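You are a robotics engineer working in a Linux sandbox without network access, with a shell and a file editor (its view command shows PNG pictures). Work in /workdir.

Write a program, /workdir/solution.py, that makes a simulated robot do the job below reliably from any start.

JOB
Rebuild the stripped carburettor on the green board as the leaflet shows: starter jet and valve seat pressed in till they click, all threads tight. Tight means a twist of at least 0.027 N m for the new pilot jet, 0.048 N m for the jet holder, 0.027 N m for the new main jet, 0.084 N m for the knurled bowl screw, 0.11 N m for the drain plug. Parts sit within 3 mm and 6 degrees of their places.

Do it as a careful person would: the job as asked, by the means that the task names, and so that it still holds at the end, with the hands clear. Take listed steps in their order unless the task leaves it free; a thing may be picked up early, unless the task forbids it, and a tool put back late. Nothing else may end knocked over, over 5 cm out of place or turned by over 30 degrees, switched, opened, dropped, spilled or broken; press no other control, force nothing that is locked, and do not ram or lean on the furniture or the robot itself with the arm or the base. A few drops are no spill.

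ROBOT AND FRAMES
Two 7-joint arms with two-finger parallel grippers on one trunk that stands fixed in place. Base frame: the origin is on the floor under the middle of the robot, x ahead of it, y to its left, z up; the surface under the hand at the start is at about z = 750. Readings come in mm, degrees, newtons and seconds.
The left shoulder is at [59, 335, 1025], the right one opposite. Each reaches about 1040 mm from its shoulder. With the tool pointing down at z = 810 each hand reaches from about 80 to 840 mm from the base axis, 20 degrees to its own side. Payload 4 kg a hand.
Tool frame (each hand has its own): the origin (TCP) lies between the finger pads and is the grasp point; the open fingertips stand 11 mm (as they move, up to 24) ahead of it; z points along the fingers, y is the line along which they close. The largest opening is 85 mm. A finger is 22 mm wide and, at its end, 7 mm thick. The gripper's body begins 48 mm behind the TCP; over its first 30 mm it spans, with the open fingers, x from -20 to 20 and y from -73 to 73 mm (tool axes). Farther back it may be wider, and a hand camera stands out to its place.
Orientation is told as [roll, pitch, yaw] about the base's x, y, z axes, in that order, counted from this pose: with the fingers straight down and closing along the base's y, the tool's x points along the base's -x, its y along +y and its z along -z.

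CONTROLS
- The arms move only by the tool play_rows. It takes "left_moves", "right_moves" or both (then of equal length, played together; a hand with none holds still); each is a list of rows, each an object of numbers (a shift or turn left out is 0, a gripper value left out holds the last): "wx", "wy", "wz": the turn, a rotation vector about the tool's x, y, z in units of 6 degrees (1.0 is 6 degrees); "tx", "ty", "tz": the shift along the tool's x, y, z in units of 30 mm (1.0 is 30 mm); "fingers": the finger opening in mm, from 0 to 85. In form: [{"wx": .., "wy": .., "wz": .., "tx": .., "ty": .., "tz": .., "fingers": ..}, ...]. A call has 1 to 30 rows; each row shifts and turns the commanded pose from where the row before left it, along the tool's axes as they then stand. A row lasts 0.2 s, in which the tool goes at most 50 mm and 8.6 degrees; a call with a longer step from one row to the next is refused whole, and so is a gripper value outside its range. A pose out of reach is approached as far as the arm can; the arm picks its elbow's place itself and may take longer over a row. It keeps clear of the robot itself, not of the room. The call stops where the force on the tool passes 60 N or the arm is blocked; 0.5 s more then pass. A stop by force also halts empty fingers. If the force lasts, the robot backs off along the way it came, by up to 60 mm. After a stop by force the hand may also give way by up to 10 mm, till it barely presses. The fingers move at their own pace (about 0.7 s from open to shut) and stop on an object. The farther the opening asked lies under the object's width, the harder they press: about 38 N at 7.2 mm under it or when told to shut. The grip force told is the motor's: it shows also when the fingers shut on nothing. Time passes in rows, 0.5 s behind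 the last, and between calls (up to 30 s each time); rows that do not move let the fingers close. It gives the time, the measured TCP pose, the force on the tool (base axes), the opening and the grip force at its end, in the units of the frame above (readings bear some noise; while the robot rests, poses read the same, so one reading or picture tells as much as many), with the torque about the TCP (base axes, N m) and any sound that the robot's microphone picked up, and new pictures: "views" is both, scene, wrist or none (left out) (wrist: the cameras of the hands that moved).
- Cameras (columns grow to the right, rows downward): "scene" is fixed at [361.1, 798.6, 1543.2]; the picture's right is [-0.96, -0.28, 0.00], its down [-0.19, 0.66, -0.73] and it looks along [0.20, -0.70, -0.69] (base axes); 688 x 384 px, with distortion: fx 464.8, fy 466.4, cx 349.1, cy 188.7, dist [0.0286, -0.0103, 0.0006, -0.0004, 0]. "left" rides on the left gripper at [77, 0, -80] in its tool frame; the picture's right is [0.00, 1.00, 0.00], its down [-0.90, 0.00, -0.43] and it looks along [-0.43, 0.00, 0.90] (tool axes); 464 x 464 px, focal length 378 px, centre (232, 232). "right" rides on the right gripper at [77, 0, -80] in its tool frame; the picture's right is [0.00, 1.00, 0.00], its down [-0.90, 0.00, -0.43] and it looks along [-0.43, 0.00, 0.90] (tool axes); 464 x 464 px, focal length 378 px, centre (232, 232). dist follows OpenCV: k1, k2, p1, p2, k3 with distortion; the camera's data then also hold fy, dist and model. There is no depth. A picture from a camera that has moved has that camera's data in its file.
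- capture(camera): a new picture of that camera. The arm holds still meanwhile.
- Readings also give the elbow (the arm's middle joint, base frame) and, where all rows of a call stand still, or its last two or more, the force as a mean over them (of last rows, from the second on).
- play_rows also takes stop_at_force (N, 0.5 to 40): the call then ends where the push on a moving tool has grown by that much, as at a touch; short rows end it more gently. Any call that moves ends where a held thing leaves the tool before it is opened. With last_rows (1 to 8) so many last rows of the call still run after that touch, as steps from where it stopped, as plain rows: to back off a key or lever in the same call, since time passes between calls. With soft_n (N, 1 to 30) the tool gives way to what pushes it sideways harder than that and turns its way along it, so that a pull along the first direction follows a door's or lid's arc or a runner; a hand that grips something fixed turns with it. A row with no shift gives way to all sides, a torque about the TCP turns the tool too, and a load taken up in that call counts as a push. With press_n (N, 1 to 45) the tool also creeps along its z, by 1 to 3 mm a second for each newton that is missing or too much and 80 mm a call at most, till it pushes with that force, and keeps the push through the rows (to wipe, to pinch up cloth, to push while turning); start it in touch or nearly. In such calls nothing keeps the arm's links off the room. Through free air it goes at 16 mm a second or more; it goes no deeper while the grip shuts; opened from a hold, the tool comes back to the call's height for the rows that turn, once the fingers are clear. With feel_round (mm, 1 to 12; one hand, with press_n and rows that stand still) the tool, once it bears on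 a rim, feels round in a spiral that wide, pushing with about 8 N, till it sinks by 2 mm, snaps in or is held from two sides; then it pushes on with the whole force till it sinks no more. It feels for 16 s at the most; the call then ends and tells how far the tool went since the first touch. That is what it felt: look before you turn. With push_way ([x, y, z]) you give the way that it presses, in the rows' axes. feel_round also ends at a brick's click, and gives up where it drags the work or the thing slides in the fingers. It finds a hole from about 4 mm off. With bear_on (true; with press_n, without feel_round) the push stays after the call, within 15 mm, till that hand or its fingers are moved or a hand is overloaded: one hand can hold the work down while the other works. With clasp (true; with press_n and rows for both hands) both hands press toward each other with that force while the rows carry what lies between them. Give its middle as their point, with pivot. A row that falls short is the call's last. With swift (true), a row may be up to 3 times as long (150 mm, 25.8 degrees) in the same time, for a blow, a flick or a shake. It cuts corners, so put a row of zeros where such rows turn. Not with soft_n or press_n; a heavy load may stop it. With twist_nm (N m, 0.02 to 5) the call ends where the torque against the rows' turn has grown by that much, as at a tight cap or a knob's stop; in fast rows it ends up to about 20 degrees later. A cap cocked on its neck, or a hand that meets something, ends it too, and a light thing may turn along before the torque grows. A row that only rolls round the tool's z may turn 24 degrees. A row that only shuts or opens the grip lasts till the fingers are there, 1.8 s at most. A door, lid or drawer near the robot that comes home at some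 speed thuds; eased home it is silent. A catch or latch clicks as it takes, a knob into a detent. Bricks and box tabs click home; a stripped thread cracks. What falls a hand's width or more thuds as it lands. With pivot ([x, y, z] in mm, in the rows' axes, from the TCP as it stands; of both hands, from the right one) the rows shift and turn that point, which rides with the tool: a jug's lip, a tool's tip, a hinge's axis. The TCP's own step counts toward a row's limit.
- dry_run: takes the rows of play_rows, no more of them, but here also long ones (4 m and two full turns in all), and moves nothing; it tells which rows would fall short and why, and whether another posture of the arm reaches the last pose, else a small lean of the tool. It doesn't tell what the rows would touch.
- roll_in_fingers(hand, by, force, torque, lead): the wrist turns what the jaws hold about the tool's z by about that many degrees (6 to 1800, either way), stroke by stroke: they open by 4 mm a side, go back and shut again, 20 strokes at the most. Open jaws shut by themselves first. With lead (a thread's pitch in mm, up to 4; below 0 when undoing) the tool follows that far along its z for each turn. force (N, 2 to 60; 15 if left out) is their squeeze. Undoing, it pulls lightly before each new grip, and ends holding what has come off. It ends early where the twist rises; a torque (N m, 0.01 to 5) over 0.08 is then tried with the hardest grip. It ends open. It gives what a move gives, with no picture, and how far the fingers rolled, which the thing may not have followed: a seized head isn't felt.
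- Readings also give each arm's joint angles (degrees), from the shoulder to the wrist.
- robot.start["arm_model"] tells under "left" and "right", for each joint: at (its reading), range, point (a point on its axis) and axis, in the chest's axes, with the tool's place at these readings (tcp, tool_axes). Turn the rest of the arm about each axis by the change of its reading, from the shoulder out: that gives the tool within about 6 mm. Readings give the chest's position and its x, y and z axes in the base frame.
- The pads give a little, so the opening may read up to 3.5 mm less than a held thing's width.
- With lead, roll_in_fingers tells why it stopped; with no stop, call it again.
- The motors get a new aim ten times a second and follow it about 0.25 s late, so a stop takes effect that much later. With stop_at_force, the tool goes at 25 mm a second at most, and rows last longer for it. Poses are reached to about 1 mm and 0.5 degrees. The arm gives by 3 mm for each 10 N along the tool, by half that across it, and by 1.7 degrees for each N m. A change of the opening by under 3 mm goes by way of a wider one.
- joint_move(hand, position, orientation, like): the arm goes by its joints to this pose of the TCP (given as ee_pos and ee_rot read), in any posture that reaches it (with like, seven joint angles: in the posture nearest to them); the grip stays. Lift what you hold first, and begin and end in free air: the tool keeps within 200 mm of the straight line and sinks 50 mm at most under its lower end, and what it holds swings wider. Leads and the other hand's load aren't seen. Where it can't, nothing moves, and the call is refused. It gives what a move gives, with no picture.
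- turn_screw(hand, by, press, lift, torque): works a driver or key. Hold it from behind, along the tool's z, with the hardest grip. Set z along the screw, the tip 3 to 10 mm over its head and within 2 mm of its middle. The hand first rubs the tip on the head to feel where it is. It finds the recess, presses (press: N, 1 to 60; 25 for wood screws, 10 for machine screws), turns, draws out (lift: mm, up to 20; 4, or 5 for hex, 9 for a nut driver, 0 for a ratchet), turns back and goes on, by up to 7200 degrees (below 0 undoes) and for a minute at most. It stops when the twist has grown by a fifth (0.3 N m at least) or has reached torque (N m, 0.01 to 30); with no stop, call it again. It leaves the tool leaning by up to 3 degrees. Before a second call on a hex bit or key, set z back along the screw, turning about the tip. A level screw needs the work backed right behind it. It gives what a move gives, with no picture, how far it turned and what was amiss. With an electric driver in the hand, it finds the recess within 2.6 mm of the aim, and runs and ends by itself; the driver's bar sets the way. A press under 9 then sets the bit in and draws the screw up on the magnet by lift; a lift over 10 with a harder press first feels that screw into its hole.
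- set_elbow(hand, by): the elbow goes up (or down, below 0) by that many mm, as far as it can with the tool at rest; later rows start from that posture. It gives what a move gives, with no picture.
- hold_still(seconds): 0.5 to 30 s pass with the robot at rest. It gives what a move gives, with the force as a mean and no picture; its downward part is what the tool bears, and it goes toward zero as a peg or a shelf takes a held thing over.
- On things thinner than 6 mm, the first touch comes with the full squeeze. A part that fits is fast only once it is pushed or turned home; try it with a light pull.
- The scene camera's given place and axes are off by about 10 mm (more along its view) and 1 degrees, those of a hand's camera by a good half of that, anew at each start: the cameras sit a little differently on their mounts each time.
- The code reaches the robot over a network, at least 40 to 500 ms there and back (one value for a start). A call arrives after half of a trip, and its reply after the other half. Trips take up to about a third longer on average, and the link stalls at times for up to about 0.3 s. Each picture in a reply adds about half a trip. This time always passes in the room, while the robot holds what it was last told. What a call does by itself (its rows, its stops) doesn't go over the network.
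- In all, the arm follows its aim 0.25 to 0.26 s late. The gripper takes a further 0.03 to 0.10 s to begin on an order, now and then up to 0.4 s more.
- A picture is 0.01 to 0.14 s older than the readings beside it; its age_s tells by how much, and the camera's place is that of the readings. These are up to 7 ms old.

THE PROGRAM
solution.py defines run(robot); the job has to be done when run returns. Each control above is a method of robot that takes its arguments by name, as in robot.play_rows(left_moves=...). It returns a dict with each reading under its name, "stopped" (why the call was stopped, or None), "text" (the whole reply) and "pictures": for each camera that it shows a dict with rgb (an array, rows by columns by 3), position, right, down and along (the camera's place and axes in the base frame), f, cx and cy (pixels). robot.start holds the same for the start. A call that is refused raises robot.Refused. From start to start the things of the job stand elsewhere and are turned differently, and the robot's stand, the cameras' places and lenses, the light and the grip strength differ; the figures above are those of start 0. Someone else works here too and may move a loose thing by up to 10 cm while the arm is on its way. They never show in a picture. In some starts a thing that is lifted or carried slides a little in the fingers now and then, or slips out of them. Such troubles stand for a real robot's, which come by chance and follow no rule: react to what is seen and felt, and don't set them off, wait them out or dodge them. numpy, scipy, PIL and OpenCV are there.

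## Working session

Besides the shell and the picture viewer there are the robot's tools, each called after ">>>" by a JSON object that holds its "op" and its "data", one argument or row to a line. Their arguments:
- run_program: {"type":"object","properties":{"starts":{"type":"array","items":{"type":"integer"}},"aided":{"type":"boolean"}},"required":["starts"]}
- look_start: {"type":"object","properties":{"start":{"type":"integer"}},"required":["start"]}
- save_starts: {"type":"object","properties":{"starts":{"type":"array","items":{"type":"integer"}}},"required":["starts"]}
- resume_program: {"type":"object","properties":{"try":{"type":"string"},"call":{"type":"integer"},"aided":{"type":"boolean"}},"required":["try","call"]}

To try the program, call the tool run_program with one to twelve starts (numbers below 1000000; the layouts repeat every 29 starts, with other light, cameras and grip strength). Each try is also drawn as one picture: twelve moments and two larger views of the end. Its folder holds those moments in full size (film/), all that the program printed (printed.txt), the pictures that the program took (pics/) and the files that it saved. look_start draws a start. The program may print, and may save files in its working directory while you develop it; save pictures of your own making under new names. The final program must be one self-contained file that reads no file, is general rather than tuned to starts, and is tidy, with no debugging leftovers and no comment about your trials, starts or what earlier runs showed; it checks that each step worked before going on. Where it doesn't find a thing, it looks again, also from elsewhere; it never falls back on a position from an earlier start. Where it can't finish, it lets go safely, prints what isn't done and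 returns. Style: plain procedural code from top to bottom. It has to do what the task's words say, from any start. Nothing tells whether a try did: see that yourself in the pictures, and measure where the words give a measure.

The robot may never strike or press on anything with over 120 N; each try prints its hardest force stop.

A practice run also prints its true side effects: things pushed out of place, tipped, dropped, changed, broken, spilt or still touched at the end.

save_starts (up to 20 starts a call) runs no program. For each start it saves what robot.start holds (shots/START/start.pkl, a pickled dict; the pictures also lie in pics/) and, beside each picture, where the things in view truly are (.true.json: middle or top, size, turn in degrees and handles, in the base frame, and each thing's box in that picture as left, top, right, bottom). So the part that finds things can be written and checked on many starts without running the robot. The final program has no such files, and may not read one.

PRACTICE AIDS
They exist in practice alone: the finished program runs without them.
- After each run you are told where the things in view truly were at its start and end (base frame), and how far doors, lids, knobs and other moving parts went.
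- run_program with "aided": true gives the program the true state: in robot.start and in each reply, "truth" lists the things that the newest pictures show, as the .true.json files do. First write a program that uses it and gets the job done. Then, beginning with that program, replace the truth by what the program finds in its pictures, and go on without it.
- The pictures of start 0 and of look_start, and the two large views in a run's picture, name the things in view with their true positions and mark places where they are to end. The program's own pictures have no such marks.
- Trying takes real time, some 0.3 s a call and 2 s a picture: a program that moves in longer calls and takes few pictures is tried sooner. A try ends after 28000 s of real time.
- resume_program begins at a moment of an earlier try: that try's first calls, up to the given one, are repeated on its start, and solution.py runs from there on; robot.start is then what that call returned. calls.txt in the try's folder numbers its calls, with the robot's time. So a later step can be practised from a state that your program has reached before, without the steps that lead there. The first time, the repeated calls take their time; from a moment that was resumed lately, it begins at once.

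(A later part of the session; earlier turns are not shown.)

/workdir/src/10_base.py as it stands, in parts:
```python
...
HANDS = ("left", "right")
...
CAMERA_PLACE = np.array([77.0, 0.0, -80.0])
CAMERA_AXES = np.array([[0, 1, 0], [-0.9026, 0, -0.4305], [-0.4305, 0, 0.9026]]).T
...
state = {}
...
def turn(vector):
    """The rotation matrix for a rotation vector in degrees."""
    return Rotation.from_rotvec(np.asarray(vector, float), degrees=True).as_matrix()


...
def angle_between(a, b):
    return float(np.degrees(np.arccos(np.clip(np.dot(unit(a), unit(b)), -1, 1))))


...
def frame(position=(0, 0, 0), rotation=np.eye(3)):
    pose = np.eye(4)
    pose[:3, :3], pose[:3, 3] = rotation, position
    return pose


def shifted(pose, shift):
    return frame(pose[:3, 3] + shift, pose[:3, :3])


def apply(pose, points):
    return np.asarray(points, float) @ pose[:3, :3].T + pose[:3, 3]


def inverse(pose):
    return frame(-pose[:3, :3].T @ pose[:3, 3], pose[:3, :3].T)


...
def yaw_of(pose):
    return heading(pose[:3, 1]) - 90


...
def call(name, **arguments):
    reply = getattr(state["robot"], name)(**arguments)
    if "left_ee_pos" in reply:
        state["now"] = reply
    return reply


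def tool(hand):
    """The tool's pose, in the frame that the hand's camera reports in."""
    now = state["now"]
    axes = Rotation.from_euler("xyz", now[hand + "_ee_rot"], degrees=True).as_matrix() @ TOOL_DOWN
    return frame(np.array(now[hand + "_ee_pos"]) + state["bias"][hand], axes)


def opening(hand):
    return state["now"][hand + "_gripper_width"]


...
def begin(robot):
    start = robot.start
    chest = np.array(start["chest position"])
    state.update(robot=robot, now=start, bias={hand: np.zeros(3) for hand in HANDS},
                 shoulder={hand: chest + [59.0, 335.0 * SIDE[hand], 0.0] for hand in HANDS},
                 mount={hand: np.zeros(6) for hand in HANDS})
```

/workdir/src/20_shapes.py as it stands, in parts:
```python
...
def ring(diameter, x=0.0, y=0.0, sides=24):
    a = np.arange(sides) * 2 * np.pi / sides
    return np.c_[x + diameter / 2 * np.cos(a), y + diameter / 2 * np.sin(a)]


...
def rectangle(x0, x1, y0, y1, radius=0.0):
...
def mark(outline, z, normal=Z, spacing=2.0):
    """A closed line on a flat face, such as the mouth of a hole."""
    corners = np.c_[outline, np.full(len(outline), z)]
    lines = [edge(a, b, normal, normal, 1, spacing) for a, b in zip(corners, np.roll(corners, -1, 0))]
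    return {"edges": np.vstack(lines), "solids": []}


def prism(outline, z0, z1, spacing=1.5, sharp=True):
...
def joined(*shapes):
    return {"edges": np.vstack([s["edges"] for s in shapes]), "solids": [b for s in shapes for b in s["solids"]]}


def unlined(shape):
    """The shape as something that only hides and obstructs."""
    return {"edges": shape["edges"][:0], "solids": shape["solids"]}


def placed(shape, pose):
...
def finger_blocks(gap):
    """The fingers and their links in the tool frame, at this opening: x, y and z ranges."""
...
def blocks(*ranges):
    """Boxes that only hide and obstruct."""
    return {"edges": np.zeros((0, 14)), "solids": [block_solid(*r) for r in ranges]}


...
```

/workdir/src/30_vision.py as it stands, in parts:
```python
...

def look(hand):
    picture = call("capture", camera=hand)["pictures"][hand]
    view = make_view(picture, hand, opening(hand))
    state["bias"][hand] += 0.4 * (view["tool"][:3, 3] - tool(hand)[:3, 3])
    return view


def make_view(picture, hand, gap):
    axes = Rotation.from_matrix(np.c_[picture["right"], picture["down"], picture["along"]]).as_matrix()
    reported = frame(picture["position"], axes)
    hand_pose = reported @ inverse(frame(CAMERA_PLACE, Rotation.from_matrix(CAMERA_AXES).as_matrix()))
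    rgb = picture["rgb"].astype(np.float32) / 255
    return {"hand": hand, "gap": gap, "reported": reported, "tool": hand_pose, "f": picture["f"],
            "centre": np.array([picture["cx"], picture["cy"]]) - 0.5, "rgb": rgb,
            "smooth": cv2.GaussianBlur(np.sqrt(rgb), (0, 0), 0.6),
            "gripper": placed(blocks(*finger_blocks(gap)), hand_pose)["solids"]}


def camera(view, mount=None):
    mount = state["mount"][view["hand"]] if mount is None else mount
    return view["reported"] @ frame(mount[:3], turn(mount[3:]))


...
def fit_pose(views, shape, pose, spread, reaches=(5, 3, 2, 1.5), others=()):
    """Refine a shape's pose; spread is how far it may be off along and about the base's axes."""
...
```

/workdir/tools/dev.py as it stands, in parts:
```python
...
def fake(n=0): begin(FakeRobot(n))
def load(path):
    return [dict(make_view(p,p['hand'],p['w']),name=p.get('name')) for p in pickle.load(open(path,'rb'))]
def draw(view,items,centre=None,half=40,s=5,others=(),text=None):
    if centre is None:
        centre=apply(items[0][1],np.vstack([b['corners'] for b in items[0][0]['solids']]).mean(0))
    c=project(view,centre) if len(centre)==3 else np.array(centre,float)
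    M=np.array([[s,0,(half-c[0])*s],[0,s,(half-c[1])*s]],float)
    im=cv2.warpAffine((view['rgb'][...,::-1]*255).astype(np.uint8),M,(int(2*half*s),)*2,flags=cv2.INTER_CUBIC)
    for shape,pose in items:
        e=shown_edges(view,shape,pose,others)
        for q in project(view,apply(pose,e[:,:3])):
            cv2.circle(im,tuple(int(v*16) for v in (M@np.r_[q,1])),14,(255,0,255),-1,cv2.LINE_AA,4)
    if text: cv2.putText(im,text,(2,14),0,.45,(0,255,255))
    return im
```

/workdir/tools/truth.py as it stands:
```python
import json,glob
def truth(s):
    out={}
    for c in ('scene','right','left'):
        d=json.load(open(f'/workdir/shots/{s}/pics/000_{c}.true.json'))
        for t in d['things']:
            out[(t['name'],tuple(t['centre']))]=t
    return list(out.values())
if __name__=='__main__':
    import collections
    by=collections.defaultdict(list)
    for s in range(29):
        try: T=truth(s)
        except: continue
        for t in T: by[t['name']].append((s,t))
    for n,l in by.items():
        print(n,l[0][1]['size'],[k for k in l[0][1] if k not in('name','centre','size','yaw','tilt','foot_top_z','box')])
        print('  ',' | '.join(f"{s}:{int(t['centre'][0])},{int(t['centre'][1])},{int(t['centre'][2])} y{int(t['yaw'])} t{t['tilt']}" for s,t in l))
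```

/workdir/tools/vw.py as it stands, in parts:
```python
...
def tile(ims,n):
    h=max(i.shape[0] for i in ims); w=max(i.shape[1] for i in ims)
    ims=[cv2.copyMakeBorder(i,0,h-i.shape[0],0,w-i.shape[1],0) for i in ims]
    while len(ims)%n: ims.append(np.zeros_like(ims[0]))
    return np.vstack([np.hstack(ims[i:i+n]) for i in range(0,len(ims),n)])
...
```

View /workdir/v/a.png

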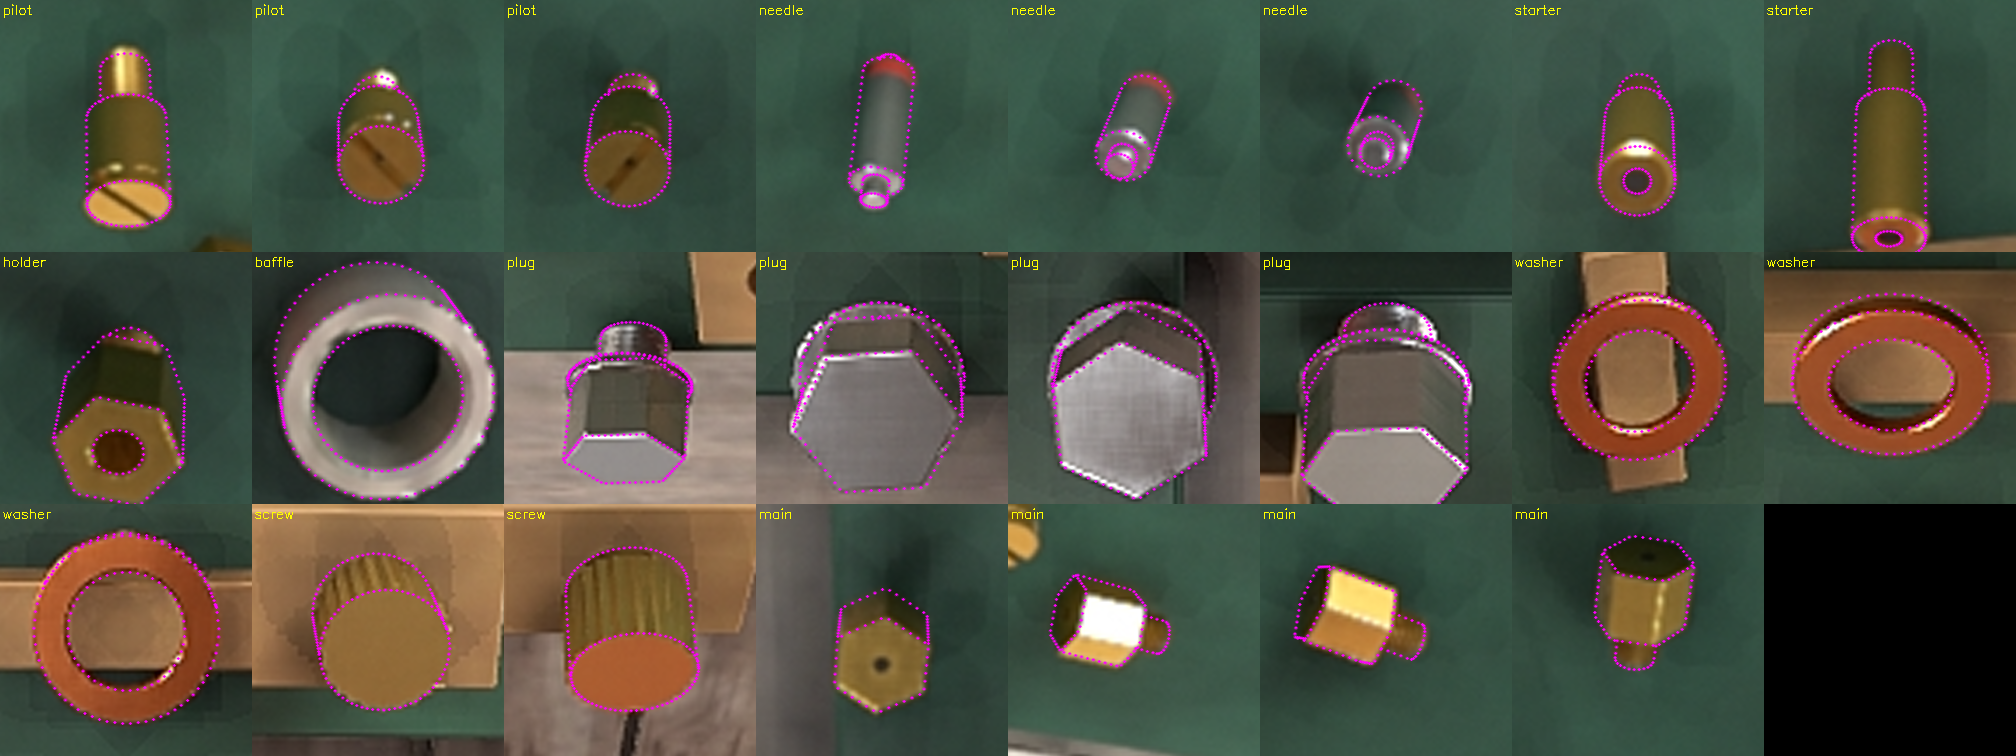

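```bash
cd /workdir; python3 - <<'E'
s=open('src/10_base.py').read()
s=s.replace('''    """The tool's pose, in the frame that the hand's camera reports in."""
''','').replace('''frame(np.array(now[hand + "_ee_pos"]) + state["bias"][hand], axes)''','''frame(now[hand + "_ee_pos"], axes)''')
s=s.replace('bias={hand: np.zeros(3) for hand in HANDS}','offsets={hand: [] for hand in HANDS}')
open('src/10_base.py','w').write(s)
s=open('src/30_vision.py').read()
a=s.index('def look(hand)'); b=s.index('def camera(view')
s=s[:a]+'''def look(hand):
    return make_view(call("capture", camera=hand)["pictures"][hand], hand, tool(hand), opening(hand))


def make_view(picture, hand, measured, gap):
    """A hand's picture. The steady offset between the camera's reported place and the tool's is taken out."""
    axes = Rotation.from_matrix(np.c_[picture["right"], picture["down"], picture["along"]]).as_matrix()
    nominal = frame(CAMERA_PLACE, Rotation.from_matrix(CAMERA_AXES).as_matrix())
    reported = frame(picture["position"], axes)
    state["offsets"][hand].append((reported @ inverse(nominal))[:3, 3] - measured[:3, 3])
    reported = shifted(reported, -np.median(state["offsets"][hand], axis=0))
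    hand_pose = reported @ inverse(nominal)
    rgb = picture["rgb"].astype(np.float32) / 255
    return {"hand": hand, "gap": gap, "reported": reported, "tool": hand_pose, "f": picture["f"],
            "centre": np.array([picture["cx"], picture["cy"]]) - 0.5, "rgb": rgb,
            "smooth": cv2.GaussianBlur(np.sqrt(rgb), (0, 0), 0.6),
            "gripper": placed(blocks(*finger_blocks(gap)), hand_pose)["solids"]}


'''+s[b:]
open('src/30_vision.py','w').write(s)
s=open('tools/dev.py').read()
a=s.index('def load'); b=s.index('def draw')
s=s[:a]+'''def load(path):
    P=pickle.load(open(path,'rb'))
    for h in HANDS: state['offsets'][h]=[]
    for rep in range(2):
        V=[dict(make_view(p,p['hand'],p['tool'] if 'tool' in p else frame(*p['tcp']),p['w']),name=p.get('name')) for p in P]
    return V
'''+s[b:]
open('tools/dev.py','w').write(s)
E
cat > /tmp/t1.py <<'E'
exec(open('/workdir/tools/dev.py').read())
fake(0)
state['mount']['left']=np.array([2.3,2.8,-0.1,0.27,-0.43,-0.06]); state['mount']['right']=np.array([5.2,1.1,-2.4,0.27,0.11,-0.2])
def opt(name,f,d,vs,pose,spread=[2,2,1,.01,.01,10],steps=(1,.5,.25),first=(8,5,3,2,1.5)):
    d=np.array(d,float)
    pose,m=fit_pose(vs,f(d),pose,spread,first)
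    for step in steps:
      for rep in range(2):
        for k in range(len(d)):
            for s in(-step,step):
                d2=d.copy(); d2[k]+=s
                p2,m2=fit_pose(vs,f(d2),pose,spread,(1.5,))
                if m2>m+3e-4: d,pose,m=d2,p2,m2
    print(name,d,pose[:3,3],yaw_of(pose),angle_between(pose[:3,2],Z),round(m,2))
    return d,pose
D=103.2
def boss(x,y,dia,top,bore,z0=D): return joined(prism(ring(dia,x,y),z0,top),mark(ring(bore,x,y),top,spacing=1.5))
def tube(dia,x0,x1,z): return placed(prism(ring(dia),x0,x1,3.0),shifted(Z_TO_X,z*Z))
def body(d):
    return joined(boss(5,0,15,D+16,7.4),boss(-15,0,14,D+10,8.8),boss(22,0,9,D+8,5),boss(d[0],d[1],9,D+8,5),
      boss(46.3,0,10.2,D+1.7,5,95),boss(-46.3,0,10.2,D+1.7,5,95),box(-8,26,14.2,17.9,D,D+5),box(-8,26,-14.2,-17.9,D,D+5),
      mark(rectangle(-34.6,34.6,-23.6,23.6,4),D+5,spacing=3),prism(rectangle(-42.1,42.1,-31,31,9),D-6,D,3.0),
      *[box(d[2],d[3],s*d[4],s*d[5],D,d[6]) for s in(-1,1)],
      tube(d[7],52,d[8],d[9]),tube(46,-54.5,-42,d[9]),box(-60,60,-55,55,0,d[10],6),unlined(tube(35,-42,52,d[9])),unlined(prism(ring(46),10,70)))
V=load('runs/005_start0/pics.pkl')[:12]
B=frame((508,-23,762),turn(150*Z))@frame((-4.5,0,0))
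d,B=opt('body',body,[-22,-18.5,-37,-27,8,11,129,35,68,82,12],V[::1],B,steps=(1,.5))
ims=[draw(V[i],[(body(d),B)],apply(B,[0,0,100]),half=175,s=1.8) for i in(10,11,5)]
V=load('runs/006_start0/pics.pkl')
def bowl(d): return joined(prism(rectangle(-d[0],d[0],-d[1],d[1],d[2]),0,d[3],3),boss(0,0,d[4],d[5],d[6],d[3]),mark(ring(d[8]),d[5]),*[boss(s*46.3,0,10,d[7],5.5,0) for s in(-1,1)])
d,B=opt('bowl',bowl,[40.5,29,8,41,22,47,10,41,17.5],V[33:37],frame((484,-199,762),turn(60*Z)))
ims2=[draw(V[i],[(bowl(d),B)],half=150,s=1.5) for i in(33,35)]
def gas(d): return joined(mark(rectangle(-d[0],d[0],-d[1],d[1],d[2]),2),mark(rectangle(-d[3],d[3],-d[4],d[4],d[5]),2))
d,B=opt('gasket',gas,[40.5,29.5,8,37,26,5],V[17:21],frame((655,-180,771),turn(90*Z)))
ims2+=[draw(V[17],[(gas(d),B)],B[:3,3],half=150,s=1.5)]
def col(d): return joined(prism(ring(d[0],sides=36),-7,7),mark(ring(d[1],sides=36),7),mark(ring(d[1],sides=36),-7,-Z))
d,B=opt('collar',col,[50,37],V[30:33],frame((520,-284,787),turn(-169*Z)@turn(90*X)),[2,2,1,3,3,5])
ims2+=[draw(V[30],[(col(d),B)],half=150,s=1.5)]
def flo(d): return joined(*[placed(prism(rectangle(d[0],d[1],-12,12,3),s*d[2]-d[3],s*d[2]+d[3],2.5,False),frame(rotation=turn(90*X))) for s in(-1,1)],
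    box(d[4],d[5],-d[6],d[6],d[7]-.8,d[7],1.5),box(-30,d[4],-d[8],d[8],d[7]-.8,d[7],1.5),placed(prism(ring(2.5,sides=8),-d[9],d[9],1.5,False),frame((d[10],0,d[11]),turn(90*X))))
c=max((fit_pose(V[:4],flo([-9,31,16.5,6,-16,-8,15,8,6,12,-29.5,9]),frame((610,263,769),turn(177*Z)@turn(a*X)),[3,3,3,5,5,5],(12,8,5,3,2)) for a in(-22,22)),key=lambda r:r[1])
d,B=opt('float',flo,[-9,31,16.5,6,-16,-8,15,8,6,12,-29.5,9],V[:4],c[0],[.1,2,2,3,3,3],steps=(2,1,.5,.25))
ims3=[draw(V[i],[(flo(d),B)],half=110,s=2.05) for i in range(4)]
cv2.imwrite('v/a.png',tile([tile(ims,3),np.vstack([tile(ims2,4),tile(ims3,4)[:450,:1800]])[:900]],1)[900-630-270:] if 0 else np.vstack([tile(ims,3)[:,:1800],tile(ims2,4)[:,:1800],tile(ims3,4)[:,:1800]]))
E
time python3 /tmp/t1.py
```

```text
body [-22.  -19.  -36.5 -25.5   7.5  10.5 129.   32.   65.5  79.   11. ] [510.69 -25.59 762.14] -209.95415139329566 0.23366778328138532 0.55
bowl [39.75 28.75  8.25 40.75 23.   48.   10.75 42.   18.75] [ 483.68 -199.1   759.03] 59.76794879055106 0.06159723877746547 0.62
gasket [41.   29.75  8.   37.   26.    4.  ] [ 654.63 -180.27  770.29] 89.8018054604697 0.0032741226407772997 0.75
collar [49. 37.] [ 519.63 -284.42  786.81] -88.12130368811644 89.78386311390726 0.63
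float [ -6.75  29.5   16.5    5.5  -15.75  -7.5   15.25   8.     6.    12.   -27.5    8.75] [611.2  263.44 770.82] -182.4866279257747 18.968846402413664 0.36
real	0m39.532s
user	0m37.020s
sys	0m2.602s
```

View /workdir/v/a.png

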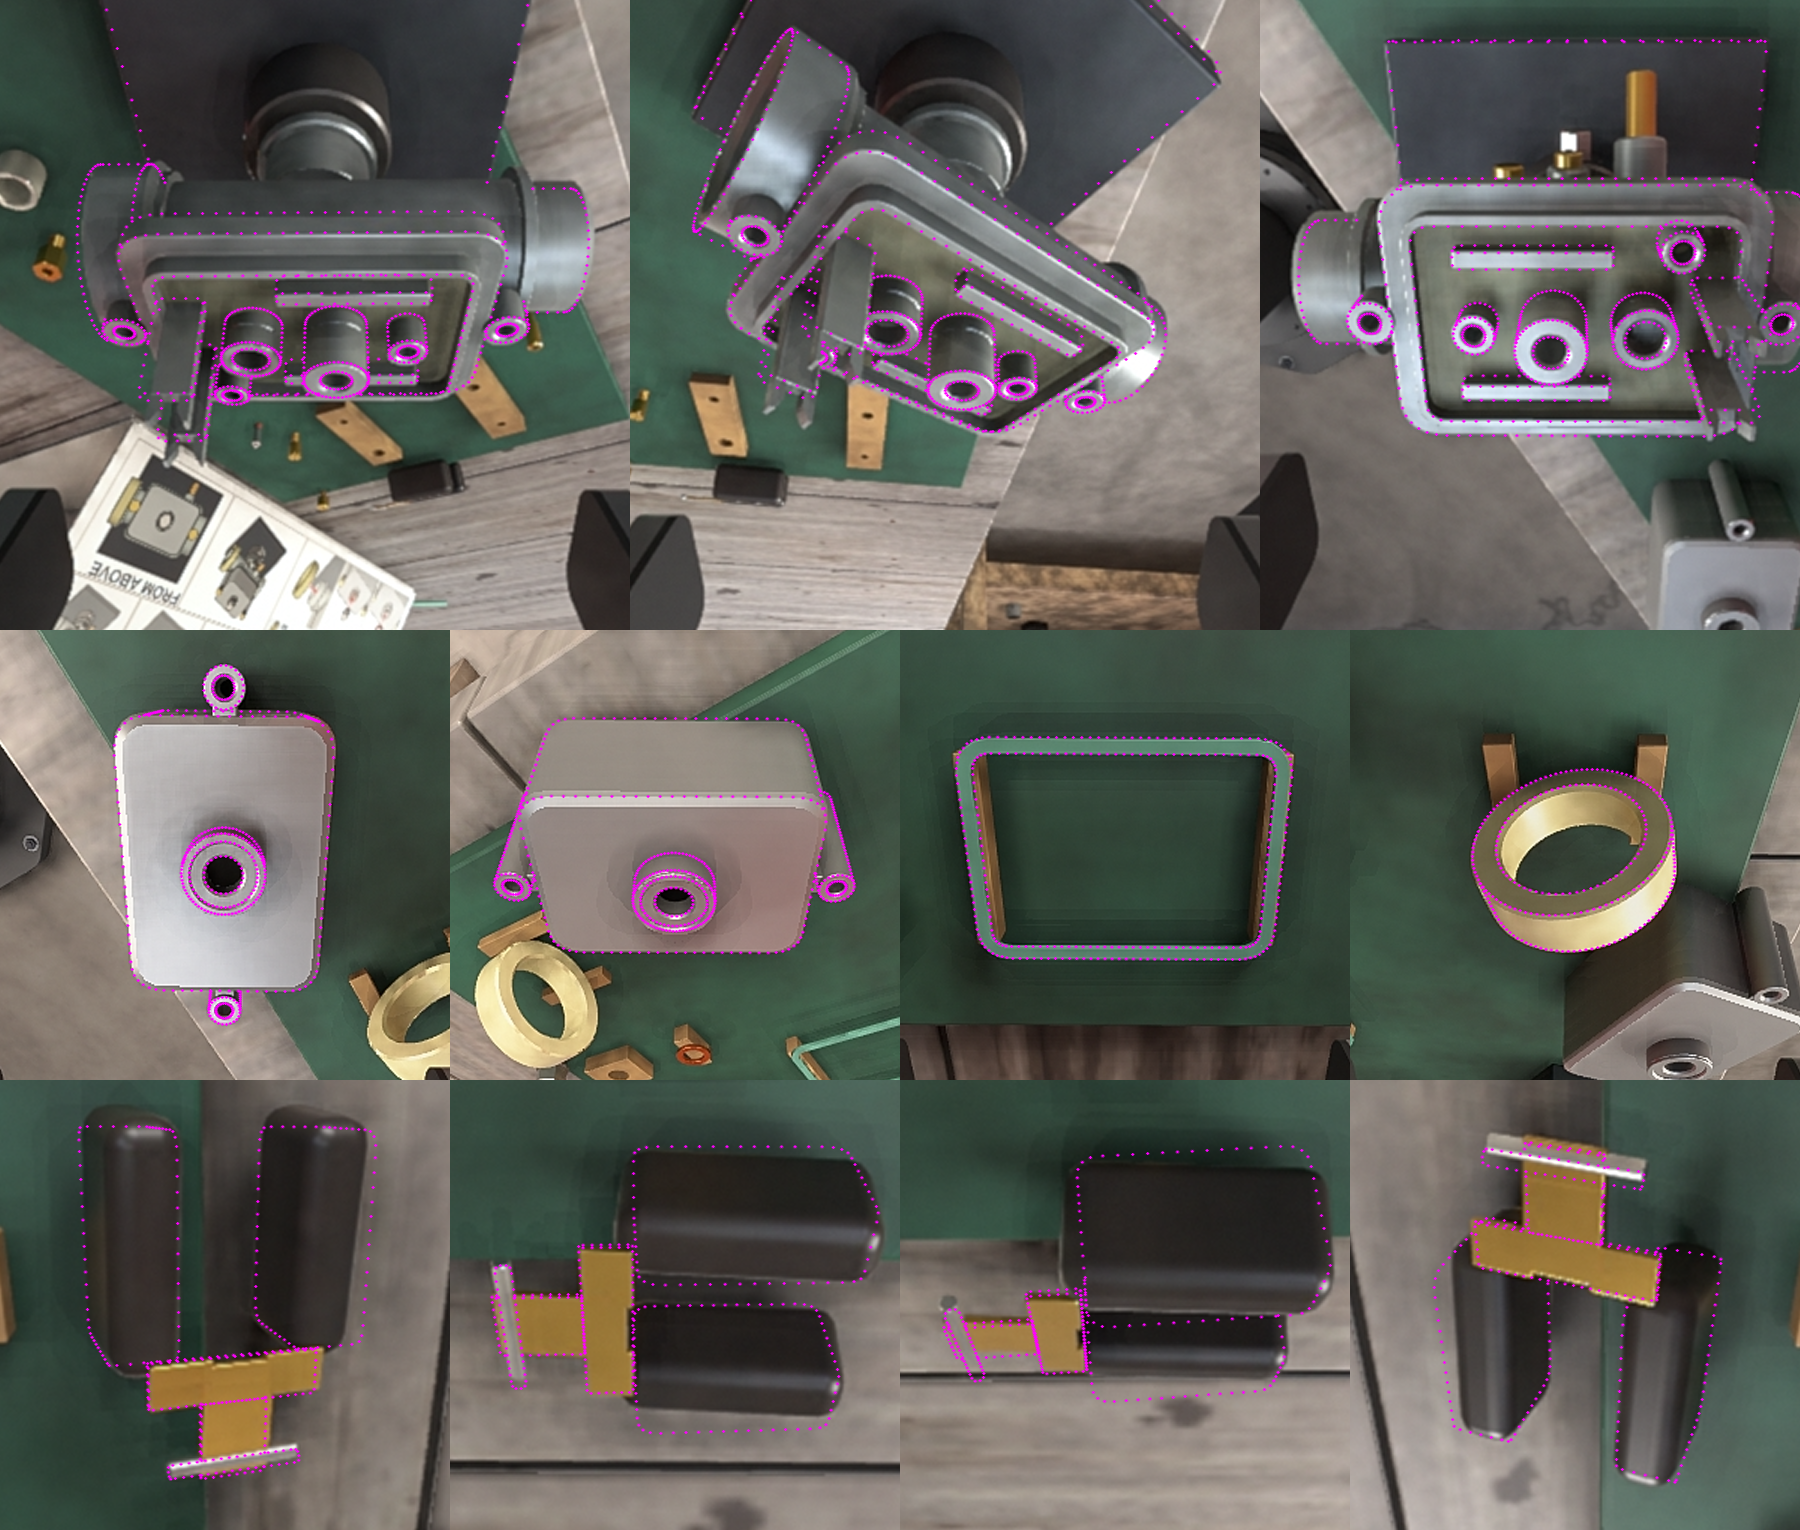

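```bash
cd /workdir && ls && ls src tools runs && cat src/10_base.py
```

```text
pics
runs
shots
solution.py
src
start0
tools
v
runs:
002_start1
004_start0
005_start0
006_start0
007_start14
007_start21
007_start24
007_start9

src:
10_base.py
20_shapes.py
30_vision.py
dev_survey.py

tools:
cal0.py
dev.py
geo.py
lib0.py
truth.py
vw.py
"""Rebuild the stripped carburettor as its leaflet shows. Lengths are in mm, angles in degrees."""
import numpy as np
import cv2
from scipy import ndimage
from scipy.spatial.transform import Rotation

HANDS = ("left", "right")
SIDE = {"left": 1.0, "right": -1.0}
X, Y, Z = np.eye(3)
TOOL_DOWN = np.diag([-1.0, 1.0, -1.0])
CAMERA_PLACE = np.array([77.0, 0.0, -80.0])
CAMERA_AXES = np.array([[0, 1, 0], [-0.9026, 0, -0.4305], [-0.4305, 0, 0.9026]]).T
WRIST_TO_TCP = 309.5
ARM_REACH = 724.0
BENCH_Z = 750.0
BOARD_Z = 762.0
TRAVEL_Z = 965.0

state = {}


class Trouble(Exception):
    """A step did not work."""


# ---------------------------------------------------------------- geometry

def unit(v):
    return np.asarray(v, float) / np.linalg.norm(v)


def turn(vector):
    """The rotation matrix for a rotation vector in degrees."""
    return Rotation.from_rotvec(np.asarray(vector, float), degrees=True).as_matrix()


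def turn_of(matrix):
    return Rotation.from_matrix(matrix).as_rotvec(degrees=True)


def align(a, b):
    """The least rotation that takes direction a to direction b."""
    axis = np.cross(a, b)
    size = np.linalg.norm(axis)
    if size < 1e-9:
        return np.eye(3) if np.dot(a, b) > 0 else turn(180 * unit(np.cross(a, [0.6, 0.8, 0.1])))
    return turn(axis / size * np.degrees(np.arctan2(size, np.dot(a, b))))


def angle_between(a, b):
    return float(np.degrees(np.arccos(np.clip(np.dot(unit(a), unit(b)), -1, 1))))


def heading(v):
    return float(np.degrees(np.arctan2(v[1], v[0])))


def wrap(angle, period=360.0):
    return (angle + period / 2) % period - period / 2


def frame(position=(0, 0, 0), rotation=np.eye(3)):
    pose = np.eye(4)
    pose[:3, :3], pose[:3, 3] = rotation, position
    return pose


def shifted(pose, shift):
    return frame(pose[:3, 3] + shift, pose[:3, :3])


def apply(pose, points):
    return np.asarray(points, float) @ pose[:3, :3].T + pose[:3, 3]


def inverse(pose):
    return frame(-pose[:3, :3].T @ pose[:3, 3], pose[:3, :3].T)


def pointing_down(yaw, lean=0.0):
    """Tool axes at this yaw, leaning about the closing axis (above 0 lifts the camera)."""
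    return turn(yaw * Z) @ turn(lean * Y) @ TOOL_DOWN


def yaw_of(pose):
    return heading(pose[:3, 1]) - 90


def fingertip(opening):
    """How far the fingertips stand ahead of the TCP."""
    return float(np.sqrt(57.15 ** 2 - (opening / 2 - 5.5) ** 2) - 32.7)


# ---------------------------------------------------------------- arms

def call(name, **arguments):
    reply = getattr(state["robot"], name)(**arguments)
    if "left_ee_pos" in reply:
        state["now"] = reply
    return reply


def tool(hand):
    now = state["now"]
    axes = Rotation.from_euler("xyz", now[hand + "_ee_rot"], degrees=True).as_matrix() @ TOOL_DOWN
    return frame(now[hand + "_ee_pos"], axes)


def opening(hand):
    return state["now"][hand + "_gripper_width"]


def force(hand):
    return np.array(state["now"].get(hand + "_mean force", state["now"][hand + "_contact_force"]))


def from_shoulder(hand, pose):
    return apply(pose, -WRIST_TO_TCP * Z) - state["shoulder"][hand]


def stretch(hand, pose):
    return float(np.linalg.norm(from_shoulder(hand, pose)))


def wrist_turn(hand, pose):
    """The tool's yaw within the wrist's range, 0 to 360: at both ends the camera faces the shoulder."""
    return (yaw_of(pose) - heading(from_shoulder(hand, pose))) % 360


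def present_wrist_turn(hand):
    by_joint = 180 - SIDE[hand] * state["now"][hand + "_joint angles"][6]
    return by_joint + wrap(wrist_turn(hand, tool(hand)) - by_joint)


def reachable(hand, pose, spare=0.0):
    return stretch(hand, pose) <= ARM_REACH - spare and abs(wrist_turn(hand, pose) - 180) <= 168


def within_reach(hand, pose):
    """The pose, drawn level toward the shoulder as far as the arm needs."""
    arm = from_shoulder(hand, pose)
    excess = np.hypot(*arm[:2]) - np.sqrt(max(ARM_REACH ** 2 - arm[2] ** 2, 0))
    return shifted(pose, -max(excess, 0) * unit(arm * [1, 1, 0]))


def row(shift=(0, 0, 0), rotation=(0, 0, 0), fingers=None):
    values = np.r_[np.asarray(shift) / 30, np.asarray(rotation) / 6]
    result = dict(zip(("tx", "ty", "tz", "wx", "wy", "wz"), map(float, values)))
    if fingers is not None:
        result["fingers"] = float(np.clip(fingers, 0, 85))
    return result


def rows_between(start, end, spin, step):
    """Rows along a straight line; the tool turns by spin about the vertical and leans as needed."""
    lean = turn_of(start[:3, :3].T @ turn(-spin * Z) @ end[:3, :3])
    way = end[:3, 3] - start[:3, 3]
    count = int(max(np.linalg.norm(way) / step, (abs(spin) + np.linalg.norm(lean)) / 8.2)) + 1
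    poses = [frame(start[:3, 3] + s * way, turn(s * spin * Z) @ start[:3, :3] @ turn(s * lean))
             for s in np.linspace(0, 1, count + 1)]
    steps = [inverse(a) @ b for a, b in zip(poses, poses[1:])]
    return [row(s[:3, 3], turn_of(s[:3, :3])) for s in steps]


def play(hand, rows, **options):
    for first in range(0, len(rows), 30):
        reply = call("play_rows", **{hand + "_moves": rows[first:first + 30]}, **options)
        if reply["stopped"]:
            break
    return reply


def move(hand, *poses, step=45.0, fingers=None, **options):
    """Go through the poses in straight lines, turning the way that the wrist's range allows."""
    start, wrist = tool(hand), present_wrist_turn(hand)
    rows = []
    for end in poses:
        spin = wrap(yaw_of(end) - yaw_of(start))
        reached = wrist + spin - wrap(heading(from_shoulder(hand, end)) - heading(from_shoulder(hand, start)))
        unwind = 0.0 if abs(spin) < 5 else wrist_turn(hand, end) - reached
        rows += rows_between(start, end, spin + unwind, step)
        start, wrist = end, reached + unwind
    if fingers is not None:
        rows[0]["fingers"] = float(np.clip(fingers, 0, 85))
    return play(hand, rows, **options)


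def park(hand):
    place = np.array([370.0, 440.0 * SIDE[hand], 1010.0])
    travel(hand, frame(place, pointing_down(heading(place - state["shoulder"][hand]) + 90 * SIDE[hand])))


def travel(hand, goal, height=TRAVEL_Z, **options):
    """Go to the goal by way of a safe height."""
    start = tool(hand)
    way = [within_reach(hand, shifted(pose, (height - pose[2, 3]) * Z))
           for pose in (start, goal) if pose[2, 3] < height - 3]
    return move(hand, *way, goal, **options)


def begin(robot):
    start = robot.start
    chest = np.array(start["chest position"])
    state.update(robot=robot, now=start, offsets={hand: [] for hand in HANDS},
                 shoulder={hand: chest + [59.0, 335.0 * SIDE[hand], 0.0] for hand in HANDS},
                 mount={hand: np.zeros(6) for hand in HANDS})
```

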